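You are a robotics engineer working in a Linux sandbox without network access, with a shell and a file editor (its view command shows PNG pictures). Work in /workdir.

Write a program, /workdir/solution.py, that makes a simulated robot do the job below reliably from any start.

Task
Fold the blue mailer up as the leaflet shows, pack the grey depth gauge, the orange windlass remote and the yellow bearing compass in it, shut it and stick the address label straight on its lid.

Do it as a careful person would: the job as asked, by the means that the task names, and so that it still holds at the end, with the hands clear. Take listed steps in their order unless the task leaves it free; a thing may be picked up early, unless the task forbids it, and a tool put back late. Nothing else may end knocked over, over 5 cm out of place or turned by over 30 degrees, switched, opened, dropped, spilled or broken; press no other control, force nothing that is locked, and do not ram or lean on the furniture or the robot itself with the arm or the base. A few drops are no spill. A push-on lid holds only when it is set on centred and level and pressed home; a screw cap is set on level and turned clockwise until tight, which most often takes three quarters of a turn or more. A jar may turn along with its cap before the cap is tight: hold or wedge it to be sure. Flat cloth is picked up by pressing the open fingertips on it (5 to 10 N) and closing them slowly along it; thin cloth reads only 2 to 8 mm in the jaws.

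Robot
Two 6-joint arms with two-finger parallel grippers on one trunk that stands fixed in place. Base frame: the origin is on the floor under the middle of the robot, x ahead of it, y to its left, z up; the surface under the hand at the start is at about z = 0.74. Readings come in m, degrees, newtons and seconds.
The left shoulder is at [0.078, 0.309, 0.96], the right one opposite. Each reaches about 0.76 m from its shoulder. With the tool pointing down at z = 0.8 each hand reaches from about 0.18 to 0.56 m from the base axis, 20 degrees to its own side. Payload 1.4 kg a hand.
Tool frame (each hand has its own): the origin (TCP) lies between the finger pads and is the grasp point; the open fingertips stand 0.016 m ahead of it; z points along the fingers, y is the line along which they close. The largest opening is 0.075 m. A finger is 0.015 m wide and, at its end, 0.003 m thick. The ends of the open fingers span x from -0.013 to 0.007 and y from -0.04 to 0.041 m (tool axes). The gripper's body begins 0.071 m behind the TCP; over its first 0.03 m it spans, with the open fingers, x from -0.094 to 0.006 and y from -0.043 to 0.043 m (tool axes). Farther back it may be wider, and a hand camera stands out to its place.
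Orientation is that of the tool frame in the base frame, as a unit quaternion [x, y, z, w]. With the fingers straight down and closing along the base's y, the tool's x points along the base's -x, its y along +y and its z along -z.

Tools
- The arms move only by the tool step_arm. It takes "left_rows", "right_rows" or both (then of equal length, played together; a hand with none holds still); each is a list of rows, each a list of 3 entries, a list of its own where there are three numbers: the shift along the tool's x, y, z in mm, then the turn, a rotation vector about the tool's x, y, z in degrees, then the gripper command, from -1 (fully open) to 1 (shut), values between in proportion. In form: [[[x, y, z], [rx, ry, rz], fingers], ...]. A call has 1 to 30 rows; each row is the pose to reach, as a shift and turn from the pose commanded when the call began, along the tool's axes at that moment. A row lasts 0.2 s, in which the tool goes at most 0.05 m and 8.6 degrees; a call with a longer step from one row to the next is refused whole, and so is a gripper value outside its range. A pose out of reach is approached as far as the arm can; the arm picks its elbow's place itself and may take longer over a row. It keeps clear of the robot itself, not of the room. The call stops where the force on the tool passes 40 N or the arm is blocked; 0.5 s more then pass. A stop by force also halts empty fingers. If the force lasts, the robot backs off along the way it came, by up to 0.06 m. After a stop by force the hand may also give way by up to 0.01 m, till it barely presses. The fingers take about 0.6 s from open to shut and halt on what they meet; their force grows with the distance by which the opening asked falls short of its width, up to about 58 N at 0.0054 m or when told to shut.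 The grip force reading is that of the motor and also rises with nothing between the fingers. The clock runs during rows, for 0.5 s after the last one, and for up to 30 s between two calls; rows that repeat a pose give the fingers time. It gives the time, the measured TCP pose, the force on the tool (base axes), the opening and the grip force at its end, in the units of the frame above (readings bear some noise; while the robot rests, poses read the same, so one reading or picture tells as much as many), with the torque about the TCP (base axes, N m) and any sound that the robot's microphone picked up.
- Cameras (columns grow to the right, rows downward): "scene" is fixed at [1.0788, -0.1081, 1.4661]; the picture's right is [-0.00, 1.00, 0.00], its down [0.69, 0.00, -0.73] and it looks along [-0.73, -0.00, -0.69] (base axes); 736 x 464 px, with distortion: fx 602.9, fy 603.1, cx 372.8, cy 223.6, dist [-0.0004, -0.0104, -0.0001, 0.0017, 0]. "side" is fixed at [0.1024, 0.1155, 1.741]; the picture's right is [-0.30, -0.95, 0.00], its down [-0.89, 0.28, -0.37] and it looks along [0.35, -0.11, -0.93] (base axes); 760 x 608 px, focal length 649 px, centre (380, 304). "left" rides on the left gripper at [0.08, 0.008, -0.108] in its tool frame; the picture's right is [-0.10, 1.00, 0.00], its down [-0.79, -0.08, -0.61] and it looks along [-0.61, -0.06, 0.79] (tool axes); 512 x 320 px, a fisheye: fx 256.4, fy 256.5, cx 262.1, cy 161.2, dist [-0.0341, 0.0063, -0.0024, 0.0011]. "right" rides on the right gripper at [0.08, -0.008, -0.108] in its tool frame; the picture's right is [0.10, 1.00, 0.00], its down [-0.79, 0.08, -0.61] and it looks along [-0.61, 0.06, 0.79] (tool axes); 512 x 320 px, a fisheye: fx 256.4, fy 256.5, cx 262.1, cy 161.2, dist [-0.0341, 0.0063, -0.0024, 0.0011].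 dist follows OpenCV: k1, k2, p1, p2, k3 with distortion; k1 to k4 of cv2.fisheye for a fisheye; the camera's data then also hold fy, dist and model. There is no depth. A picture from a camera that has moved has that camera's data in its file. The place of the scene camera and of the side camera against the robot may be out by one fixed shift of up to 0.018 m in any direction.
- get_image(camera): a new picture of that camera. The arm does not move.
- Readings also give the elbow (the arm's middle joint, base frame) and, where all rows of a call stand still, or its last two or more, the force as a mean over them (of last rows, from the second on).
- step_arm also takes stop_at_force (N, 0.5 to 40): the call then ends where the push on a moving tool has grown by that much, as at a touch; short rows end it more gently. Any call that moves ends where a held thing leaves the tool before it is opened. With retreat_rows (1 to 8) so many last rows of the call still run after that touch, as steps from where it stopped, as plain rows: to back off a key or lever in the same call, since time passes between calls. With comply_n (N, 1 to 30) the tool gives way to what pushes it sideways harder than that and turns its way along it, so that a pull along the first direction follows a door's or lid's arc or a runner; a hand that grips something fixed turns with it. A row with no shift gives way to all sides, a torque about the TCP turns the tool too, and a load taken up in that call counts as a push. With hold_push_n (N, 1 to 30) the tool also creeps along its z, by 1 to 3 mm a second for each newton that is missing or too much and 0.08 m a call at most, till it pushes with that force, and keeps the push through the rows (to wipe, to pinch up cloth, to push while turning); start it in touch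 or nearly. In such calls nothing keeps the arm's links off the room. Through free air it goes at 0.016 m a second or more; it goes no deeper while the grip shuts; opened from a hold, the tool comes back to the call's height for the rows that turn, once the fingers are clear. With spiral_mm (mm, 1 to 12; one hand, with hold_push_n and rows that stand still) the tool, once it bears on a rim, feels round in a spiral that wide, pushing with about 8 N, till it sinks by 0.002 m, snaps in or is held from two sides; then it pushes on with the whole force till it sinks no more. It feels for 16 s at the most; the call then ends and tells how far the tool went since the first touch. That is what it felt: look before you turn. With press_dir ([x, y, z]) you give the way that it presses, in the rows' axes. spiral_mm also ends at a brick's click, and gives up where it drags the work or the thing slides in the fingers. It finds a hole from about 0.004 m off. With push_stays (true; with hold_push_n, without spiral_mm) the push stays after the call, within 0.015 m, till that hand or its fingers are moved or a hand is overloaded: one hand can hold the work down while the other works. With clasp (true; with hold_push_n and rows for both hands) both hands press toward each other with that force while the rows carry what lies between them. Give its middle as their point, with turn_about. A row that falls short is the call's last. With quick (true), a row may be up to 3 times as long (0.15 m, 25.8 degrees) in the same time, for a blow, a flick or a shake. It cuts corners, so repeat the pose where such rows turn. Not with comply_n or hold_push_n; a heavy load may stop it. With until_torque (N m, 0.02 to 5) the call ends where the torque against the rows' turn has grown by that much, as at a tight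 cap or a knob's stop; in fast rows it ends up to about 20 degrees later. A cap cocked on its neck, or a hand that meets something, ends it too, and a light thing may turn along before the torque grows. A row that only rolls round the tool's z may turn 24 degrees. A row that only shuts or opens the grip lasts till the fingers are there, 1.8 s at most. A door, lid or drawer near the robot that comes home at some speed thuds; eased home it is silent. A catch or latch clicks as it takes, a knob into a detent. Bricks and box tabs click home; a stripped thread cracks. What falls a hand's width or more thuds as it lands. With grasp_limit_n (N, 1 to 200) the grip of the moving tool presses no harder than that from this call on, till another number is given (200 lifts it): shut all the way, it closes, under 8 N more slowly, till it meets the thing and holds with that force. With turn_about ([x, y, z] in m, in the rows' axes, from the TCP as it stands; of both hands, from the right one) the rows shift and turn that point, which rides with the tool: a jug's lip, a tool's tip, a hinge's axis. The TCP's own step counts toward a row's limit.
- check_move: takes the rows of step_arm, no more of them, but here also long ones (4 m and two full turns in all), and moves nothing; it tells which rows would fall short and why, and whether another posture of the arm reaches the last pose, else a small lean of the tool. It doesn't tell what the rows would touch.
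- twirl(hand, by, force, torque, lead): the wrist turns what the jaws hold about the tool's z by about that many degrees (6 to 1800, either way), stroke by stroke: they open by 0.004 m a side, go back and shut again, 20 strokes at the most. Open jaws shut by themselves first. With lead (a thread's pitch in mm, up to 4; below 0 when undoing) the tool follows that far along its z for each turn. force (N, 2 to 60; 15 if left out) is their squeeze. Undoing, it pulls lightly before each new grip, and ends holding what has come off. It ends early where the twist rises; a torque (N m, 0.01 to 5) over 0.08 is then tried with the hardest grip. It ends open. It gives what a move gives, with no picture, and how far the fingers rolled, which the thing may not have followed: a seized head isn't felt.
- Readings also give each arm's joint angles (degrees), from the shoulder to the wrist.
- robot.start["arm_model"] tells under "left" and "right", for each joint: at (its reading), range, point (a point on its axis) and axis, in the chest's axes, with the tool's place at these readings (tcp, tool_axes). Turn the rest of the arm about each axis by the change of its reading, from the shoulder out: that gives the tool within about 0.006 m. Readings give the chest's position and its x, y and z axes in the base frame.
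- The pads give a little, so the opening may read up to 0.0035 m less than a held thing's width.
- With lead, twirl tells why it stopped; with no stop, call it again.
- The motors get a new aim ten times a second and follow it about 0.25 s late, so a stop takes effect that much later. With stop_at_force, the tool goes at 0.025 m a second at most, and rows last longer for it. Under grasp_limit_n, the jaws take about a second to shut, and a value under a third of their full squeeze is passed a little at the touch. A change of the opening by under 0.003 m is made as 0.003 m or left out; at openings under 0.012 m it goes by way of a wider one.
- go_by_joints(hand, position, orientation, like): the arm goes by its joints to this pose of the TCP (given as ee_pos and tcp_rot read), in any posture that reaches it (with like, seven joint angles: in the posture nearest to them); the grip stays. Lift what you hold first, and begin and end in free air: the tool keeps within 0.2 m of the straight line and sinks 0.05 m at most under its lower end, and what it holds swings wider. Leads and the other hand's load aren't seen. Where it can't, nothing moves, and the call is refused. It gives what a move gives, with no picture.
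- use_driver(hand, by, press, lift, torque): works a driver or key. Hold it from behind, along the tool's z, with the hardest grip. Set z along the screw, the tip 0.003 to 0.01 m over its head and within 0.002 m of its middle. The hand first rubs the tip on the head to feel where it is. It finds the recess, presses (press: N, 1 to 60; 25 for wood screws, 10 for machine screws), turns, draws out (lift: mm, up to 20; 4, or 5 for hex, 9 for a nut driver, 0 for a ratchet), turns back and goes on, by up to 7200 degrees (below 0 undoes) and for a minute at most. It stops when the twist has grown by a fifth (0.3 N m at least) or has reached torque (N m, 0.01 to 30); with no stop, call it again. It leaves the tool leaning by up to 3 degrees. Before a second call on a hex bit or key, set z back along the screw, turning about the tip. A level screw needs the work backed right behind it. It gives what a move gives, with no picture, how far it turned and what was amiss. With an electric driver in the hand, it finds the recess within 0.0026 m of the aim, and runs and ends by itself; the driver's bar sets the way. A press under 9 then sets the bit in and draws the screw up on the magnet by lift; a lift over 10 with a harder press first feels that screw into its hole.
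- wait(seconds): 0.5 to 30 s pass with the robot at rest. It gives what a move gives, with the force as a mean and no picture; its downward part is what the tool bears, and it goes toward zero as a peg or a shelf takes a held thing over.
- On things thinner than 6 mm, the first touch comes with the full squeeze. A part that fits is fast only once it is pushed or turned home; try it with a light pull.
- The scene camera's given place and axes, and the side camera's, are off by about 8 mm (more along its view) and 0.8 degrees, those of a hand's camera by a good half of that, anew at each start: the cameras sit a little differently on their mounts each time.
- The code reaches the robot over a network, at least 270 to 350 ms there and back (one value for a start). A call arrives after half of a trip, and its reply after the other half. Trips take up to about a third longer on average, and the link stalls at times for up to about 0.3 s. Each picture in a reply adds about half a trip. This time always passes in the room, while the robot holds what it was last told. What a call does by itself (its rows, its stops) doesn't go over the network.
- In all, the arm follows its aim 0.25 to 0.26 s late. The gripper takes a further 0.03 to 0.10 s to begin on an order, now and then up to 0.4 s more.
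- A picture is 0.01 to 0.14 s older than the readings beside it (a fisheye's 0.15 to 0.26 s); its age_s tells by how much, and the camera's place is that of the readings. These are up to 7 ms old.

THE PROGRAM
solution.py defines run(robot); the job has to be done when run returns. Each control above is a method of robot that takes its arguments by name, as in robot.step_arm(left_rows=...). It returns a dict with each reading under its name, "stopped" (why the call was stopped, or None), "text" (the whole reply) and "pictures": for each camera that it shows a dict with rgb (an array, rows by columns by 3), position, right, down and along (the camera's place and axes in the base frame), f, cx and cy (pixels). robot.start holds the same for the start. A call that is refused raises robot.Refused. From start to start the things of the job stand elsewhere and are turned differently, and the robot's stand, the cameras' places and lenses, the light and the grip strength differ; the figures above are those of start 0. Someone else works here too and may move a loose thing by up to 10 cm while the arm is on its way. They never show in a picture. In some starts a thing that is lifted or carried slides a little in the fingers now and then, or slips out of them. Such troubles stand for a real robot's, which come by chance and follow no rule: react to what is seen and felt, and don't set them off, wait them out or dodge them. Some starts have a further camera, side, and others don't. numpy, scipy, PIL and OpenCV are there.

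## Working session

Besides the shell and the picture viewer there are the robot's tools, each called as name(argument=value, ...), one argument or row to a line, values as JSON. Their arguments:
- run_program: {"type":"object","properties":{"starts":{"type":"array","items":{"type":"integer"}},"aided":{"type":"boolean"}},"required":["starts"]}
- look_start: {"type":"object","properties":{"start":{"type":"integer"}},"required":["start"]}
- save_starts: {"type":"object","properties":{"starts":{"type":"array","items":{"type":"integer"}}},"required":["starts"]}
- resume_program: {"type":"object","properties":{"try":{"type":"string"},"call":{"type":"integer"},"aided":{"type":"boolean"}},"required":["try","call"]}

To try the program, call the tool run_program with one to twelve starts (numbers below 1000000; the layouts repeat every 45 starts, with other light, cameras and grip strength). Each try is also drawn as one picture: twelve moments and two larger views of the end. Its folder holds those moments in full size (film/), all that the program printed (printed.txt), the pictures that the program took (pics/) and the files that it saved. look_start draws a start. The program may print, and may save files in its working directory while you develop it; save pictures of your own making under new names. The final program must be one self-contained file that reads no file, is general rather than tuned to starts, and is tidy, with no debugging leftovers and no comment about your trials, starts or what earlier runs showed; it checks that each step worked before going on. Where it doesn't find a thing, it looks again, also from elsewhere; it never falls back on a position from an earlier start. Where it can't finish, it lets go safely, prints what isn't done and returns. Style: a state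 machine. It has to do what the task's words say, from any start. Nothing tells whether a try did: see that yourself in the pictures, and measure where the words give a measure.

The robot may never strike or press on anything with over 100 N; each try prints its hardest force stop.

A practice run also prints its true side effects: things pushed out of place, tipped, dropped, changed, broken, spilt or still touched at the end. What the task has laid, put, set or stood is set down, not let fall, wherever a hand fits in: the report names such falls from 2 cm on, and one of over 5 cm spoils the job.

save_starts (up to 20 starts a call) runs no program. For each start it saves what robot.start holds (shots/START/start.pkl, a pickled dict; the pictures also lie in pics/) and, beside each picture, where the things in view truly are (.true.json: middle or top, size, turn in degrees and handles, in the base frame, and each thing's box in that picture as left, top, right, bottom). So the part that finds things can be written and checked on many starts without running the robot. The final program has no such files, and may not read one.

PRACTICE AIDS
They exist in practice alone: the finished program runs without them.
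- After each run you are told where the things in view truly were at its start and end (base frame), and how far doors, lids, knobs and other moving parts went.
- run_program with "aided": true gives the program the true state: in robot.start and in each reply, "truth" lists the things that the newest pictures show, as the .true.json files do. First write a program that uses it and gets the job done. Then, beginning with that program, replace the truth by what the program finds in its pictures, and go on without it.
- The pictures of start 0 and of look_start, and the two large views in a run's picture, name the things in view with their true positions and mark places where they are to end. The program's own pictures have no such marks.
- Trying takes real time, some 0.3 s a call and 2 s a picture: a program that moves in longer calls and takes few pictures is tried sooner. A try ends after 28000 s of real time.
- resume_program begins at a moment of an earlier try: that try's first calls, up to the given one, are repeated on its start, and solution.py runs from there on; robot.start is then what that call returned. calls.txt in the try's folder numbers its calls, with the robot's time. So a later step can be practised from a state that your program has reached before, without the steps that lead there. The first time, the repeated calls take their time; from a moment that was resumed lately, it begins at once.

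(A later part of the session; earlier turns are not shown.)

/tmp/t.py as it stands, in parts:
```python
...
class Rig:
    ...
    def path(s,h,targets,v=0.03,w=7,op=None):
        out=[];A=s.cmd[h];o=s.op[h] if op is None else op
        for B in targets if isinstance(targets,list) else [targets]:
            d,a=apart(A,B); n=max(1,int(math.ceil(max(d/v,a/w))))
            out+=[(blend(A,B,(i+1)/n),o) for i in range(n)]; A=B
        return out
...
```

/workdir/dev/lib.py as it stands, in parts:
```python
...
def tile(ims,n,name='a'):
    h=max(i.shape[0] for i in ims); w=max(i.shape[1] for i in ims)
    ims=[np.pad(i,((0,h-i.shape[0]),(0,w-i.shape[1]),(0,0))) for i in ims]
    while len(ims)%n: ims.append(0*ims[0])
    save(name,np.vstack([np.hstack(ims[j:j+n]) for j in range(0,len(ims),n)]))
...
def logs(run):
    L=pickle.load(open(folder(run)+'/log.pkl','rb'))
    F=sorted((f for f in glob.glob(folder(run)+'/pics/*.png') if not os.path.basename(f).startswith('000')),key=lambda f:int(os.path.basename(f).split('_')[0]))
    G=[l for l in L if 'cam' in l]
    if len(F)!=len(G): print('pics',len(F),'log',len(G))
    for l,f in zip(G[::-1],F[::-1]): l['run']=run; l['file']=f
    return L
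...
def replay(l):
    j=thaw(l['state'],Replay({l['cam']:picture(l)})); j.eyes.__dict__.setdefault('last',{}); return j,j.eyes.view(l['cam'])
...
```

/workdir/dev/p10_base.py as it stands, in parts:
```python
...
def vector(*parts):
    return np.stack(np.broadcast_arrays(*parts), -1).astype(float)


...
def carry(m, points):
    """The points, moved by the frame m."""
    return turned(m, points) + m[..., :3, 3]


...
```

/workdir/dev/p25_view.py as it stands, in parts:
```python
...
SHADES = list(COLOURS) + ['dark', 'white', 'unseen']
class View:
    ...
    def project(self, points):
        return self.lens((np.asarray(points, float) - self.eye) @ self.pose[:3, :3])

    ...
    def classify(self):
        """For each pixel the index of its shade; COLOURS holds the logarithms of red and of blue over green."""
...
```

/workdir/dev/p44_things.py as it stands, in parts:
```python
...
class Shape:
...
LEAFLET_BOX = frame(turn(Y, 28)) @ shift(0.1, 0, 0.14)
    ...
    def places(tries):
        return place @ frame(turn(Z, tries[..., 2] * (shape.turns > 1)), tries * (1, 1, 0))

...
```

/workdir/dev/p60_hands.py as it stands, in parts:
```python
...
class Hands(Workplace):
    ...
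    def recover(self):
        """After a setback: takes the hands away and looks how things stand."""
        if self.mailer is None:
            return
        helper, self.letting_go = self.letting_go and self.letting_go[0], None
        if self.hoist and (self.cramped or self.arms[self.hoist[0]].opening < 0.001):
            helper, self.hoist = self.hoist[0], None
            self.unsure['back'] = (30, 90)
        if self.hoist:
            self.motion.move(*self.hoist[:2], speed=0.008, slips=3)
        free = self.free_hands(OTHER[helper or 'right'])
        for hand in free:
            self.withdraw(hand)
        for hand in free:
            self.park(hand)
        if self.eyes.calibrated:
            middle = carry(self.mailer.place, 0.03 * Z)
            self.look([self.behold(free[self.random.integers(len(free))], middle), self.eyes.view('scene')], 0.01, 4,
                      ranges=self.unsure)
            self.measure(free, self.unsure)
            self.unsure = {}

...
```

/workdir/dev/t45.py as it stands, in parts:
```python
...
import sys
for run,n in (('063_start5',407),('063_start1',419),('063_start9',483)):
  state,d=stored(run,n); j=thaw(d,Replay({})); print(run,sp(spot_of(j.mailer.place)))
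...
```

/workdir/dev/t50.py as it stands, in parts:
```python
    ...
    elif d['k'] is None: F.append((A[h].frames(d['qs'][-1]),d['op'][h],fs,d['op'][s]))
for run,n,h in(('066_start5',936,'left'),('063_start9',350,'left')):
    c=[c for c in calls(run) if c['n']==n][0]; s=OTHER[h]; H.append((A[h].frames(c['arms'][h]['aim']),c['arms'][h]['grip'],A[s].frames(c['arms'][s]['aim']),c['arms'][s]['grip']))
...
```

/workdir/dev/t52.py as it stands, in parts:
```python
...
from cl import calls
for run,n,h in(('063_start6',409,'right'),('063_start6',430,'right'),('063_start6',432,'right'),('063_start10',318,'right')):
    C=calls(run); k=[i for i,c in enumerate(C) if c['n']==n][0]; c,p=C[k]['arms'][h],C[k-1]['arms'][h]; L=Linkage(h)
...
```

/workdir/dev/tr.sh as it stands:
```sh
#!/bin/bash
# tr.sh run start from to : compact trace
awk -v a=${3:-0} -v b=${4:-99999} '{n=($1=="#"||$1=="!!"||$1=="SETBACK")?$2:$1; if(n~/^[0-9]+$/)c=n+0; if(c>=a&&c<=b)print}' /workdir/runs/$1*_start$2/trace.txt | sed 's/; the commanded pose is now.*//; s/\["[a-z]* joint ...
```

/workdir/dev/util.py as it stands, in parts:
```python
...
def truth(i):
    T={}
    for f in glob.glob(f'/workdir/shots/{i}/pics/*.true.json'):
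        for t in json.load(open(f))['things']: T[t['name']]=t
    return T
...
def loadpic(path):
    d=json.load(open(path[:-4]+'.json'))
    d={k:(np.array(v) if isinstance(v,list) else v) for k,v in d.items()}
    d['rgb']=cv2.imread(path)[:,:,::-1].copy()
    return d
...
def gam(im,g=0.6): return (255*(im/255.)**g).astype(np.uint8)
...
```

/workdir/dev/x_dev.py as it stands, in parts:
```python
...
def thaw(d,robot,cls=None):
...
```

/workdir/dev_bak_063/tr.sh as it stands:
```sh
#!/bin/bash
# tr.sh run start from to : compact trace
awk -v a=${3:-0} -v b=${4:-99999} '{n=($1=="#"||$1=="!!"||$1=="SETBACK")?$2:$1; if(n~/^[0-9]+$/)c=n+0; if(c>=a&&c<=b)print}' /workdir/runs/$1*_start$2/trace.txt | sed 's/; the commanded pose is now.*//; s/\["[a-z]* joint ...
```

View /workdir/runs/069_start5/film.png

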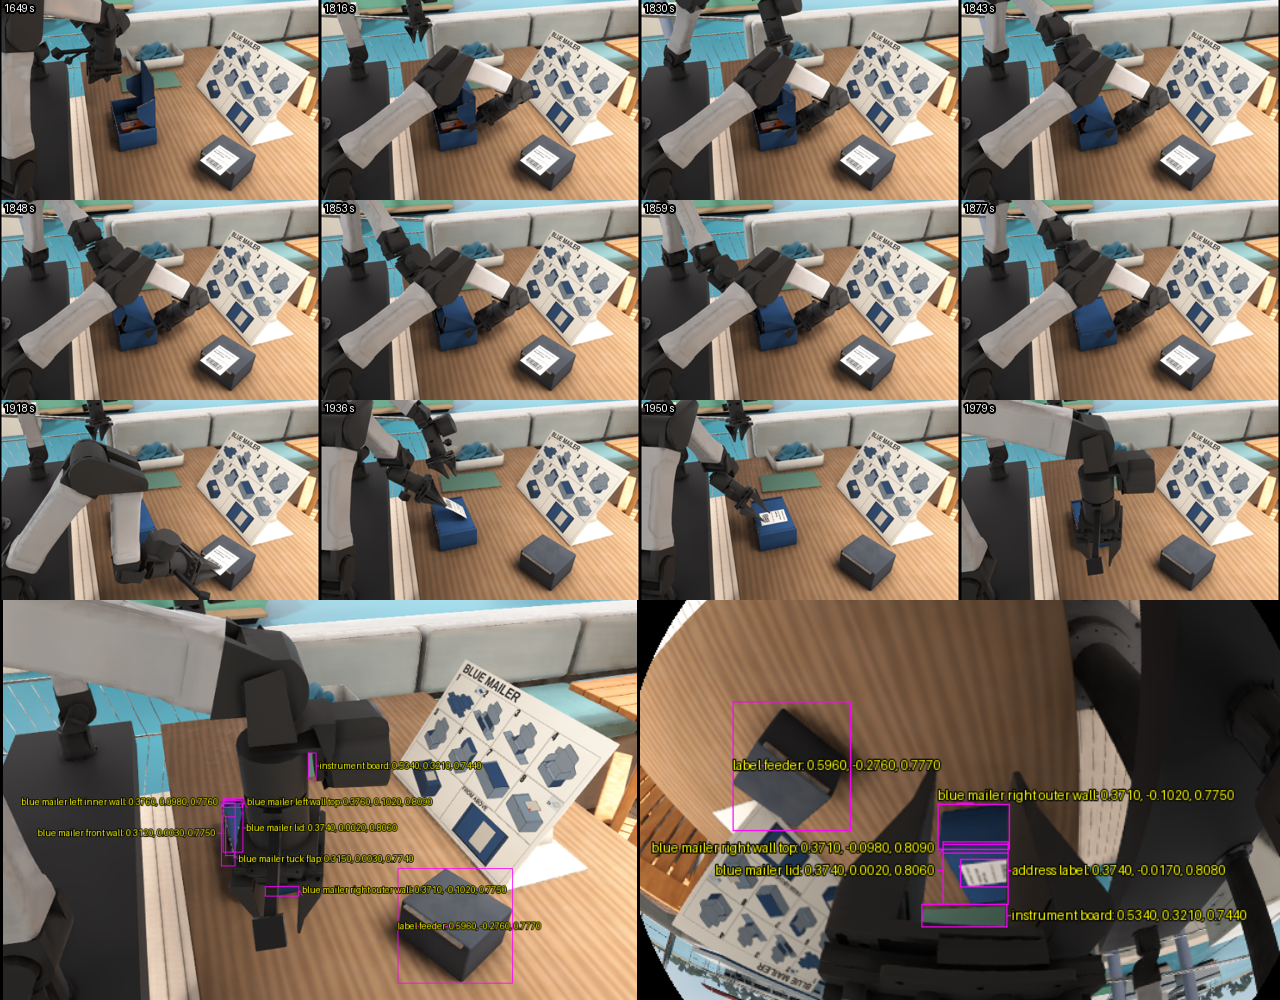

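```bash
cd /workdir/dev; ls ../runs/069_start5/pics | grep png | tail -12 | tr '\n' ' '; python3 - <<'E'
from lib import *
F=sorted(glob.glob('/workdir/runs/069_start5/pics/*.png'),key=lambda f:int(os.path.basename(f).split('_')[0]))
R=[f for f in F if 'right' in f][-3:]+[f for f in F if 'left' in f][-1:]
tile([gam(loadpic(f)['rgb'],0.8) for f in R],2)
E
```

```text
1075_scene.png 969_scene.png 976_right.png 977_scene.png 983_scene.png 985_scene.png 988_left.png 989_scene.png 993_scene.png 995_scene.png 997_scene.png 999_scene.png 
```

View /workdir/v/a.png

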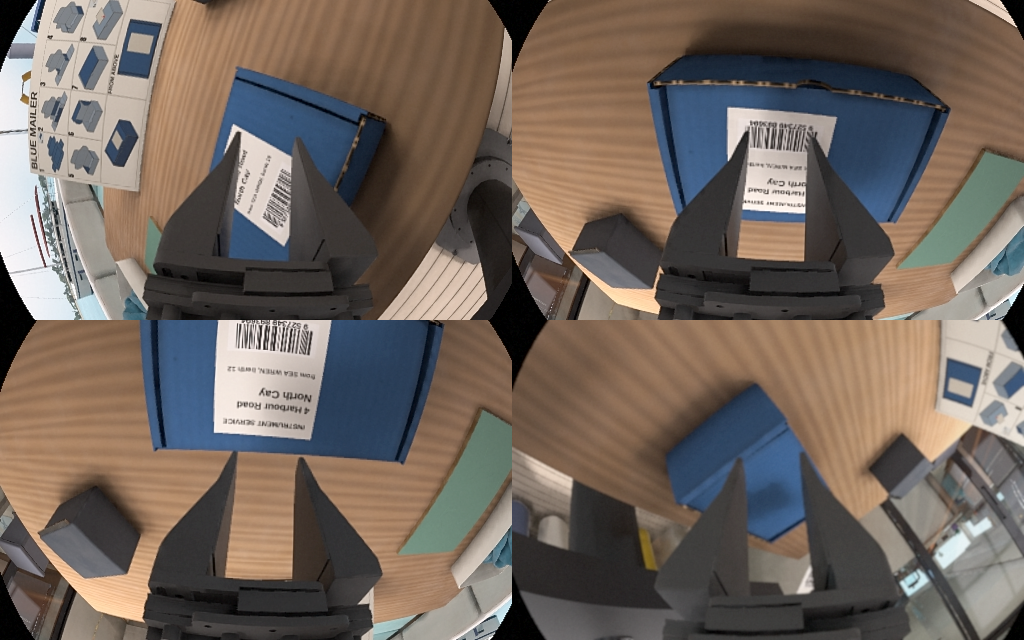

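```bash
cd /workdir/dev; cat p44_things.py | head -60; python3 - <<'E'
from lib import *
ims=[]
for run in ('063_start1','063_start5','063_start6','063_start8','063_start9','063_start12'):
    L=logs(run); 
    for l in L:
        if l['cam']=='right' and l['state']['eyes'].get('calibrated'):
            j,v=replay(l); break
    j2=thaw(L[-1]['state'],None); P_=j2.places['leaflet']
    u,w=np.meshgrid(np.linspace(0.24,-0.24,500),np.linspace(0.33,-0.01,354))
    pts=carry(P_@LEAFLET_BOX,vector(-0.1+0*u,u,w-0.16))
    px=v.project(pts.reshape(-1,3)).reshape(354,500,2).astype(np.float32)
    ims.append(cv2.remap(v.rgb,px[...,0],px[...,1],cv2.INTER_CUBIC))
tile(ims,3)
E
```

```text
# ---------------------------------------------------------------- the things on the table

GROUND, GREYS = ('wood', 'green', 'blue'), ('grey', 'dark', 'white')
BOARD_TOP, FEEDER_TOP = TABLE + 0.009, TABLE + 0.075


def rounded(length, width, radius, middle=0.0):
    """The outline of a rectangle with round corners, its length along x."""
    return np.array([(middle + sx * (length / 2 - radius) + radius * math.cos(a), sy * (width / 2 - radius) + radius * math.sin(a))
                     for k, (sx, sy) in enumerate(((1, 1), (-1, 1), (-1, -1), (1, -1)))
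                     for a in np.radians(90 * k + np.linspace(5, 85, 5))])


class Shape:
    """How a thing looks: outlines that have its own shades, within others (or a rim) that have the other shades.

    sheen names the shades that its edge may also have, where it gleams or blurs into the ground.
    """

    def __init__(self, outlines, height, own, other=GROUND, around=None, turns=180, sheen=()):
        self.outlines, self.height, self.own, self.other, self.around, self.turns = outlines, height, own, other, around, turns
        self.half, self.sheen = abs(np.vstack(outlines)).max(0), sheen

    def patterns(self, yaw, cell):
        half = int((size(np.vstack(self.around or self.outlines)).max() + 0.026) / cell)
        inner, outer = np.zeros((2, 2 * half + 1, 2 * half + 1), np.uint8)
        for image, outlines in ((inner, self.outlines), (outer, self.around or ())):
            for outline in outlines:
                corners = (outline @ turn(Z, yaw)[:2, :2].T / cell + half)[:, ::-1]
                cv2.fillPoly(image, [(8 * corners).round().astype(np.int32)], 1, shift=3)
        if not self.around:
            outer = cv2.dilate(inner, np.ones((9, 9), np.uint8))
        outer &= 1 - inner
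        return np.float32(inner / inner.sum()), np.float32(-(outer / outer.sum()))

    def rim(self, count=48):
        """Evenly spaced points of the first outline, and its normals there."""
        loop = np.vstack([self.outlines[0], self.outlines[0][:1]])
        way = np.r_[0, np.cumsum(size(np.diff(loop, axis=0)))]
        points, ahead = (vector(*(np.interp(np.arange(count) * way[-1] / count + on, way, c) for c in loop.T), 0)
                         for on in (0, 1e-4))
        return points, unit(cross(ahead - points, Z))


FEEDER = (0.039, 0.118, 0.12)
BLANK = Shape([panel[3] for panel in PANELS.values()], 0, ['blue'], ['wood', 'green', 'teal', 'orange', 'yellow'], turns=360)
BOARD = Shape([rounded(0.28, 0.16, 0.002)], 0, ['green'], ['wood', 'blue'])
LABEL = Shape([rounded(0.09, 0.07, 0.001)], 0, ['white'], ['dark'], [rounded(*FEEDER[1:], 0.002, FEEDER[0])], 360)
LEAFLET = Shape([rounded(0.03, 0.42, 0.001, 0.015)], 0, GREYS, around=[rounded(0.055, 0.48, 0.001, 0.0025)], turns=360)
LEAFLET_BOX = frame(turn(Y, 28)) @ shift(0.1, 0, 0.14)
ITEMS = {'grey depth gauge': Shape([rounded(0.075, 0.052, 0.006)], 0.018, GREYS),
         'orange windlass remote': Shape([rounded(0.1, 0.042, 0.006)], 0.018, ['orange'], sheen=['wood']),
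         'yellow bearing compass': Shape([rounded(0.056, 0.056, 0.028)], 0.019, ['yellow'], turns=1, sheen=['wood', 'white'])}


def search(views, shape, level, cell=0.004, step=10, region=(-0.15, 1.0, -0.85, 0.8), yaws=None):
    """The place where the views best show a shape that stands at a level, and how well."""
    xs, ys = np.arange(*region[:2], cell), np.arange(*region[2:], cell)Traceback (most recent call last):
  File "<stdin>", line 8, in <module>
KeyError: 'leaflet'
```

View /workdir/v/a.png

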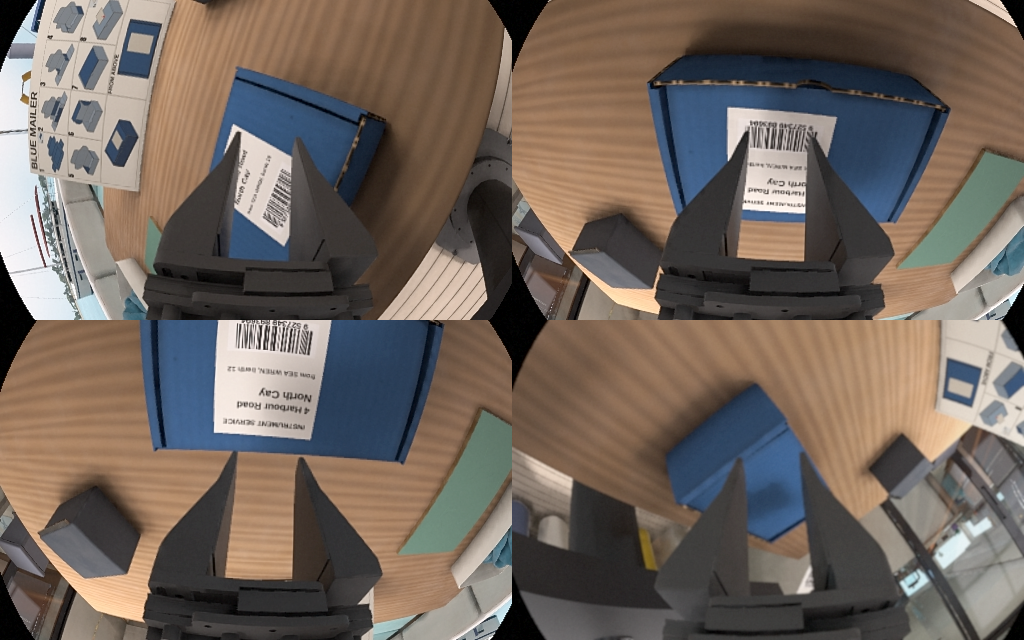

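```bash
cd /workdir/dev; python3 - <<'E'
from lib import *
ims=[]
for run in ('063_start1','063_start5','063_start6','063_start8','063_start9','063_start12','063_start10','063_start13','063_start7'):
    L=logs(run); j2=thaw(L[-1]['state'],None)
    if 'leaflet' not in j2.places: print(run,'no leaflet'); continue
    for l in L:
        if l['cam']=='right' and l['state']['eyes'].get('calibrated'):
            j,v=replay(l); break
    P_=j2.places['leaflet']
    u,w=np.meshgrid(np.linspace(0.23,-0.23,460),np.linspace(0.31,-0.01,320))
    pts=carry(P_@LEAFLET_BOX,vector(-0.1+0*u,u,w-0.14))
    px=v.project(pts.reshape(-1,3)).reshape(320,460,2).astype(np.float32)
    ims.append(cv2.remap(v.rgb,px[...,0],px[...,1],cv2.INTER_CUBIC))
tile(ims[:6],3)
E
```

```text
063_start1 no leaflet
063_start5 no leaflet
063_start12 no leaflet
063_start10 no leaflet
063_start7 no leaflet
```

View /workdir/v/a.png

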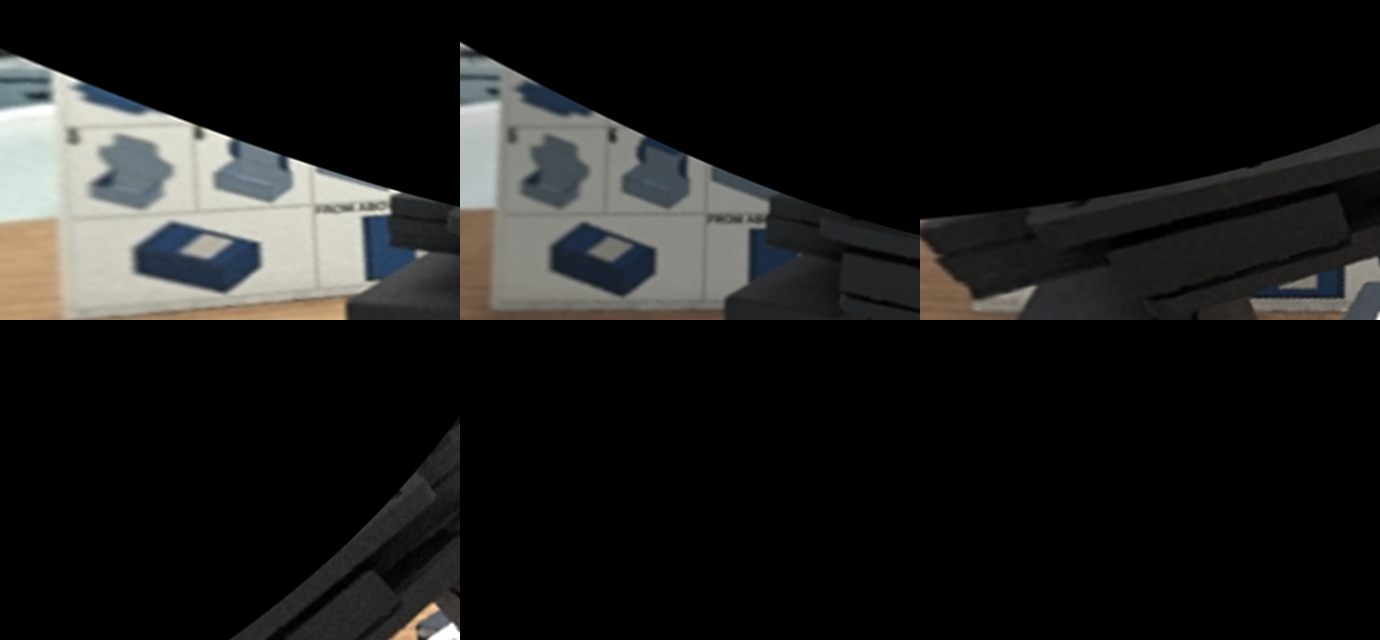

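```bash
cd /workdir/dev; sed -n 57,100p p44_things.py; cat p25_view.py; sed -n 1,116p p45_eyes.py
```

```text
def search(views, shape, level, cell=0.004, step=10, region=(-0.15, 1.0, -0.85, 0.8), yaws=None):
    """The place where the views best show a shape that stands at a level, and how well."""
    xs, ys = np.arange(*region[:2], cell), np.arange(*region[2:], cell)
    maps = np.array([view.from_above(view.evidence(shape.own, shape.other), level + shape.height / 2, xs, ys)
                     for view in views])
    evidence, best = (maps.sum(0) / np.maximum(abs(maps).sum(0), 1)).astype(np.float32), (-np.inf,)
    for yaw in range(*(yaws or (0, shape.turns)), step):
        inner, outer = (np.maximum(cv2.matchTemplate(np.pad(evidence, len(pattern) // 2), pattern, cv2.TM_CCORR), 0)
                        for pattern in shape.patterns(yaw, cell))
        _, score, _, (j, i) = cv2.minMaxLoc(inner * outer)
        best = max(best, (math.sqrt(score), yaw, xs[i], ys[j]))
    return frame(turn(Z, best[1]), (best[2], best[3], level)), best[0]


def outline_match(views, shape, places, other=None, card=None):
    """How well the views show the shape's silhouette at each of the places, up to 1; card is what may hide it."""
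    points, normals = shape.rim()
    places, middle = places[:, None], np.median(places, 0)
    total, count = 0, 0
    for view in views:
        eye = carry(inverse(frame(middle[:3, :3], middle[:3, 3])), view.eye)
        edge = points + scaled(Z, shape.height * (((eye - points) * normals).sum(1) < 0))
        seen = view.shows(view.project(carry(middle, edge))) & ~view.hidden(carry(middle, edge))
        if card is not None:
            seen &= first_hits(card, view.eye, carry(middle, edge + 0.004 * normals + 0.004 * Z))[0] > 0.995
        if seen.any():
            image = view.evidence([*shape.own, *shape.sheen], other or shape.other)
            for out in (0.001, 0.0025, 0.004):
                inner, outer = (view.sample(image, view.project(carry(places, (edge + way * normals)[seen])))
                                for way in (-out, out))
                total, count = total + (inner - outer).sum(1), count + 2 * seen.sum()
    return total / max(count, 100) + np.zeros(len(places))


def refine(views, shape, place, doubt, random, **options):
    """The best place within doubt (m along x, m along y, degrees) of the given one, and its match."""
    def places(tries):
        return place @ frame(turn(Z, tries[..., 2] * (shape.turns > 1)), tries * (1, 1, 0))

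    best, match = optimise(lambda tries: outline_match(views, shape, places(tries), **options),
                           -np.array(doubt), doubt, random, 150, 7)
    return places(best), match


# ---------------------------------------------------------------- pictures

COLOURS = {'wood': (0.27, -0.3), 'green': (-0.31, -0.13), 'blue': (-0.4, 0.35), 'teal': (-0.7, 0.12),
           'orange': (0.66, -0.76), 'yellow': (0.17, -1.1), 'grey': (-0.03, -0.02)}
SHADES = list(COLOURS) + ['dark', 'white', 'unseen']


class View:
    """A picture, its lens and the place of its camera."""

    def __init__(self, picture):
        self.rgb = np.asarray(picture['rgb'])
        self.size = np.array(self.rgb.shape[1::-1])
        self.focal = np.array([picture['f'], picture.get('fy') or picture['f']], float)
        self.centre = np.array([picture['cx'], picture['cy']], float)
        self.fisheye = picture.get('model') == 'fisheye'
        self.dist = np.zeros(5) if picture.get('dist') is None else np.array(picture['dist'], float)
        u, _, vt = np.linalg.svd(np.array([picture['right'], picture['down'], picture['along']], float).T)
        self.pose = frame(u @ vt, picture['position'])
        self.slack = np.zeros((6, 0))
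        self.robot = np.zeros((0, 4))
        self.mask = np.zeros(self.rgb.shape[:2], np.uint8)
        self.smooth = cv2.GaussianBlur(self.rgb.astype(np.float32), (0, 0), 0.7)
        red, green, blue = np.moveaxis(self.smooth, 2, 0)
        self.blueness = (blue - red) / (blue + red + 20)
        self.light = np.log(red + green + blue + 30)
        self.shades = None

    @property
    def eye(self):
        return self.pose[:3, 3]

    def lens(self, local):
        """Pixels of points that are given in the camera's own frame."""
        x, y, z = np.moveaxis(local, -1, 0)
        k = self.dist
        if self.fisheye:
            r = np.hypot(x, y) + 1e-12
            t = np.minimum(np.arctan2(r, z), 1.6)
            s = t * (1 + t ** 2 * (k[0] + t ** 2 * (k[1] + t ** 2 * (k[2] + t ** 2 * k[3])))) / r
            x, y = x * s, y * s
        else:
            x, y = x / np.maximum(z, 0.01), y / np.maximum(z, 0.01)
            r2 = np.minimum(x * x + y * y, 1.0)
            s = 1 + r2 * (k[0] + r2 * (k[1] + r2 * k[4]))
            x, y = (x * s + 2 * k[2] * x * y + k[3] * (r2 + 2 * x * x),
                    y * s + 2 * k[3] * x * y + k[2] * (r2 + 2 * y * y))
        return np.stack([x, y], -1) * self.focal + self.centre

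    def project(self, points):
        return self.lens((np.asarray(points, float) - self.eye) @ self.pose[:3, :3])

    def shows(self, pixels, margin=3):
        inside = ((pixels > margin) & (pixels < self.size - 1 - margin)).all(-1)
        x, y = np.moveaxis(np.clip(pixels, 0, self.size - 1).round().astype(int), -1, 0)
        return inside & (self.mask[y, x] == 0)

    def sample(self, image, pixels):
        pixels = pixels.astype(np.float32)
        return cv2.remap(image, pixels[..., 0], pixels[..., 1], cv2.INTER_LINEAR, borderMode=cv2.BORDER_REPLICATE)

    def hidden(self, points):
        """Whether the robot's arms or base stand between the camera and these points."""
        rays = points - self.eye
        length = np.linalg.norm(rays, axis=1)
        rays = rays / length[:, None]
        balls = self.robot[:, :3] - self.eye
        along = rays @ balls.T
        miss = (balls ** 2).sum(1) - along ** 2
        blocked = ((miss < self.robot[:, 3] ** 2) & (along > 0) & (along < length[:, None])).any(1)
        ends = (np.array([BASE[0] - BASE[1], BASE[0] + BASE[1]]) - self.eye)[:, None] / (rays + 1e-12)
        enter, leave = ends.min(0).max(1), ends.max(0).min(1)
        return blocked | ((enter < leave) & (enter > 0) & (enter < length))

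    def classify(self):
        """For each pixel the index of its shade; COLOURS holds the logarithms of red and of blue over green."""
        tint = np.log((self.smooth[..., ::2] + 8) / (self.smooth[..., 1:2] + 8))
        shades = np.argmin([size(tint - colour) for colour in COLOURS.values()], 0)
        grey, level = shades == SHADES.index('grey'), self.smooth.mean(2)
        shades[grey & (level < 125)], shades[grey & (level > 180)] = SHADES.index('dark'), SHADES.index('white')
        unseen, local = self.mask.copy(), (self.robot[:, :3] - self.eye) @ self.pose[:3, :3]
        for centre, radius in zip(local, self.robot[:, 3]):
            if centre[2] > radius:
                cv2.circle(unseen, self.lens(centre).round().astype(int), int(self.focal[0] * radius / size(centre)), 1, -1)
        return np.where(unseen, SHADES.index('unseen'), shades)

    def evidence(self, own, other):
        """For each pixel: 1 where it has one of the own shades, -1 where it has one of the other ones, else 0."""
        if self.shades is None:
            self.shades = self.classify()
        return np.array([-1 if shade in other else shade in own for shade in SHADES], np.float32)[self.shades]

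    def from_above(self, image, height, xs, ys):
        """The image as it lies on a level plane; 0 where the view does not show the plane."""
        grid = vector(xs[:, None], ys, height)
        pixels = self.project(grid)
        return self.sample(image, pixels) * (self.shows(pixels) & ((grid - self.eye) @ self.pose[:3, 2] > 0.02))


# ---------------------------------------------------------------- looking

def own_hand_mask(view, tool, opening):
    """Where a hand camera's picture shows the hand itself, or nothing."""
    finger = np.array([(0.007, 0, 0.016), (0.007, 0.003, 0.016), (-0.005, 0, 0.016), (-0.005, 0.003, 0.016),
                       (0.007, 0.007, -0.018), (0.007, 0.022, -0.055), (0.007, 0.022, -0.068), (0.007, 0, -0.068),
                       (-0.05, 0, -0.033), (-0.094, 0, -0.05), (-0.094, 0, -0.068)]) + (0, opening / 2, 0)
    palm = np.array([(x, y, z) for x in (-0.094, 0.008) for y in (-0.05, 0, 0.05) for z in (-0.062, -0.1)])
    mask = np.zeros(view.rgb.shape[:2], np.uint8)
    for part in (finger, finger * (1, -1, 1), palm):
        cv2.fillConvexPoly(mask, cv2.convexHull(view.project(carry(tool, part)).round().astype(np.int32)), 1)
    rim = cv2.morphologyEx((view.smooth.max(2) < 14).astype(np.uint8), cv2.MORPH_OPEN, np.ones((5, 5), np.uint8))
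    rim[:, 70:-70] = 0
    return cv2.dilate(mask | rim, np.ones((7, 7), np.uint8))


class Eyes:
    """Takes pictures with the cameras' corrected places, and calibrates the arms and cameras on the flat blank."""

    ERROR_DOUBT = np.array([(1, 1, 1, 3, 2.5, 2.5), (0, 0.05, 0.12, 0.2, 0.2, 0)])
    STAND_DOUBT = np.array([0.01, 0.008, 0.006, 0.01, 0.02, 0.001])
    MOUNT_DOUBT = np.array([0.004, 0.004, 0.008, 0.007, 0.007, 0.007])

    def __init__(self, motion):
        self.robot, self.arms = motion.robot, motion.arms
        self.fixed = {name: None for name in self.robot.start['pictures'] if name not in SIDE}
        self.calibrated, self.last = False, {}

    def arms_before(self, camera):
        margin = (0, 0, 0, 0.008 if self.calibrated else 0.02)
        return np.vstack([arm_balls(arm.true.frames(arm.joints), arm.opening) + margin
                          for hand, arm in self.arms.items() if hand != camera])

    def views(self, *cameras):
        return [self.view(camera) for camera in cameras]

    def view(self, camera):
        view = self.last[camera] = View(self.robot.get_image(camera=camera)['pictures'][camera])
        view.camera, view.robot = camera, self.arms_before(camera)
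        if camera in SIDE:
            arm = self.arms[camera]
            arm.seen = np.zeros(6)
            view.reading = arm.reading
            view.nominal = inverse(arm.nominal.tool(arm.reading)) @ view.pose
            view.pose = arm.pose @ view.nominal @ arm.mount
            view.mask = own_hand_mask(view, arm.pose, arm.opening)
            view.slack = (joint_twists(arm.true.frames(arm.joints)).T * np.radians(SLACK) if self.calibrated
                          else free_twists(view.eye, 0.012, 3))
        elif self.fixed[camera] is None:
            view.slack = free_twists(view.eye, 0.008, 0.6)
        else:
            view.pose, view.slack = self.fixed[camera], free_twists(view.eye, 0.001, 0.1)
        return view

    def imagine(self, hand, tool):
        """A view, but for its picture, as a hand's camera would have it."""
        view = copy.copy(self.last[hand])
        view.pose, view.robot = tool @ view.nominal @ self.arms[hand].mount, self.arms_before(hand)
        return view

    def learn(self, fit):
        """Keeps what a fit shows of where each hand is."""
        for k, view in enumerate(fit.views):
            if view.camera in SIDE and abs(view.reading - self.arms[view.camera].reading).max() < 0.5:
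                self.arms[view.camera].seen = SLACK * fit.x[fit.part(2 + k)]

    def calibrate(self, place, views):
        """Finds the joints' errors, the cameras' places and the blank's place, which it returns."""
        sights, fits = [], [Fit(Mailer(place), [view], np.zeros((6, 0)), {}, rounds=11) for view in views]
        views = [fit.views[0] for fit in fits]
        for view, fit in zip(views, fits):
            if view.camera in SIDE and fit.quality > 0.5:
                doubt = view.slack @ np.linalg.inv(fit.information[-6:, -6:] + np.eye(6)) @ view.slack.T
                frames = self.arms[view.camera].nominal.frames(view.reading)
                slack = joint_twists(frames).T * np.radians(SLACK)
                whiten = np.linalg.inv(np.linalg.cholesky(doubt + slack @ slack.T))
                sights.append((view, np.array([np.ones(6), gravity_torque(frames)]), whiten))

        def unpack(x):
            arms = {hand: (part[:12].reshape(2, 6) * self.ERROR_DOUBT + (0 * SAG, SAG),
                           Linkage(hand, small_motion(part[12:18] * self.STAND_DOUBT)),
                           small_motion(part[18:] * self.MOUNT_DOUBT))
                    for hand, part in zip(SIDE, x[3:].reshape(2, 24))}
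            return place @ frame(turn(Z, x[2]), (0.01 * x[0], 0.01 * x[1], 0)) @ inverse(place), arms

        def misfits(x):
            moved, arms = unpack(x)
            rows = []
            for view, terms, whiten in sights:
                errors, linkage, mount = arms[view.camera]
                camera = linkage.tool(view.reading + (errors * terms).sum(0)) @ view.nominal @ mount
                seen = moved @ view.pose
                off = rotvec(seen[:3, :3] @ camera[:3, :3].T)
                rows.append(whiten @ np.r_[seen[:3, 3] - camera[:3, 3] - cross(off, camera[:3, 3]), off])
            return np.array(rows)

        if len(sights) < 10:
            raise Setback('too few of the views show the blank')
        x, weights = np.zeros(51), np.ones((len(sights), 1))
        for _ in range(4):
            x = least_squares(lambda x: np.r_[(misfits(x) * weights).ravel(), x], x, max_nfev=6, x_scale=1.0).x
            sizes = np.sqrt((misfits(x) ** 2).mean(1))
            weights = 1 / np.sqrt(1 + (sizes[:, None] / 1.5) ** 4)
        good = [view.camera for (view, _, _), misfit in zip(sights, sizes) if misfit < 2]
        if min(good.count(hand) for hand in SIDE) < 5:
            raise Setback('the views of the blank do not agree')
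        moved, arms = unpack(x)
        for hand, arm in self.arms.items():
            arm.errors, arm.true, arm.mount = arms[hand]
        for fit in sorted(fits, key=lambda fit: fit.score):
            if fit.views[0].camera in self.fixed:
                self.fixed[fit.views[0].camera] = moved @ fit.views[0].pose
        self.calibrated = True
        return moved @ place
```

```bash
cd /workdir/dev; grep -h "sight" ../runs/063_start*/trace.txt | awk '{print $3,$4,$5}' | sort | awk '{k=$1" "$2; a[k]=a[k]" "$3} END{for(k in a)print k,a[k]}'; W=140 ./tr.sh 063 11 0 120 | head -30
```

```text
label True  0.51 0.57 0.58 0.58 0.59 0.60 0.62 0.63 0.64 0.65 0.66 0.66 0.67 0.71 0.75 0.83 0.83
compass True  0.52 0.58 0.60 0.60 0.63 0.67 0.67 0.67 0.70 0.82 0.87
gauge False  0.18 0.23 0.26 0.26 0.26 0.41
board True  0.46 0.48 0.51 0.52 0.55 0.56 0.56 0.56 0.57 0.58 0.60 0.62 0.62 0.65 0.67 0.67 0.78
remote True  0.50 0.57 0.60 0.60 0.61 0.61 0.61 0.64 0.64 0.65 0.67
gauge True  0.48 0.51 0.53 0.55 0.59 0.59 0.60 0.64 0.70 0.86 0.86
# 0 survey t0 cpu0 | 
# 31 find the things t53 cpu7 | 
 37 look lrss q0.84 (0.351 -0.017 -11) | 
 37 sight board True 0.56 (0.609 0.270 5) -
 37 sight label True 0.66 (0.477 -0.334 23) [0.476, -0.333, 0.815] yaw -68 tilt 0
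 37 sight gauge False 0.26 [0.694, 0.277, 0.758] yaw -89 tilt 0
 SETBACK 37 the grey depth gauge is not to be seen find_things
 42 look ls q0.86 (0.349 -0.017 -11) | 
 44 look ls q0.87 (0.349 -0.017 -11) | 
# 44 find the things t74 cpu8 | 
 50 look lrss q0.84 (0.351 -0.016 -11) | 
 50 sight board True 0.56 (0.610 0.270 5) -
 50 sight label True 0.83 (0.477 -0.334 23) [0.476, -0.333, 0.815] yaw -68 tilt 0
 50 sight gauge False 0.26 [0.694, 0.277, 0.758] yaw -89 tilt 0
 SETBACK 50 the grey depth gauge is not to be seen find_things
 55 look rs q0.85 (0.351 -0.017 -11) | 
 57 look ls q0.86 (0.351 -0.016 -11) | 
# 57 find the things t95 cpu10 | 
 63 look lrss q0.87 (0.351 -0.017 -11) | 
 63 sight board True 0.60 (0.610 0.269 4) -
 63 sight label True 0.58 (0.478 -0.335 22) [0.476, -0.333, 0.815] yaw -68 tilt 0
 63 sight gauge False 0.26 [0.694, 0.277, 0.758] yaw -89 tilt 0
 SETBACK 63 the grey depth gauge is not to be seen find_things
 68 look ls q0.85 (0.350 -0.017 -11) | 
 70 look ls q0.86 (0.349 -0.017 -11) | 
# 70 find the things t115 cpu11 | 
 76 look lrss q0.84 (0.351 -0.017 -11) | 
 76 sight board True 0.48 (0.610 0.270 5) -
 76 sight label True 0.75 (0.477 -0.334 23) [0.476, -0.333, 0.815] yaw -68 tilt 0
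 76 sight gauge False 0.23 [0.694, 0.277, 0.758] yaw -89 tilt 0
```

```bash
cd /workdir/dev; python3 - <<'E'
from lib import *
ims=[]
pal={'wood':(200,150,90),'green':(60,160,90),'blue':(40,80,200),'teal':(0,160,170),'orange':(255,110,0),'yellow':(255,230,0),'grey':(150,150,150),'dark':(60,60,60),'white':(255,255,255),'unseen':(255,0,255)}
pal=np.array([pal[s] for s in SHADES],np.uint8)
for run,ns in(('063_start11',(33,36)),('063_start5',(33,36)),('063_start9',(33,36))):
    L=logs(run); T=truth(int(run.split('start')[1]))['grey depth gauge']; c=np.array(T['centre'])
    row=[]
    for l in L:
        if l['n'] in range(32,39) and l['cam'] in('left','scene'):
            j,v=replay(l); p=v.project(c).round().astype(int); sh=pal[v.classify()]
            for im in(v.rgb,sh):
                im=np.pad(im,((60,60),(60,60),(0,0))); q=np.clip(p,0,v.size-1); row.append(cv2.resize(im[q[1]:q[1]+120,q[0]:q[0]+120],None,fx=2.2,fy=2.2,interpolation=cv2.INTER_NEAREST))
    ims+=row[:4]
tile(ims,4)
E
```

```text
(no output)
```

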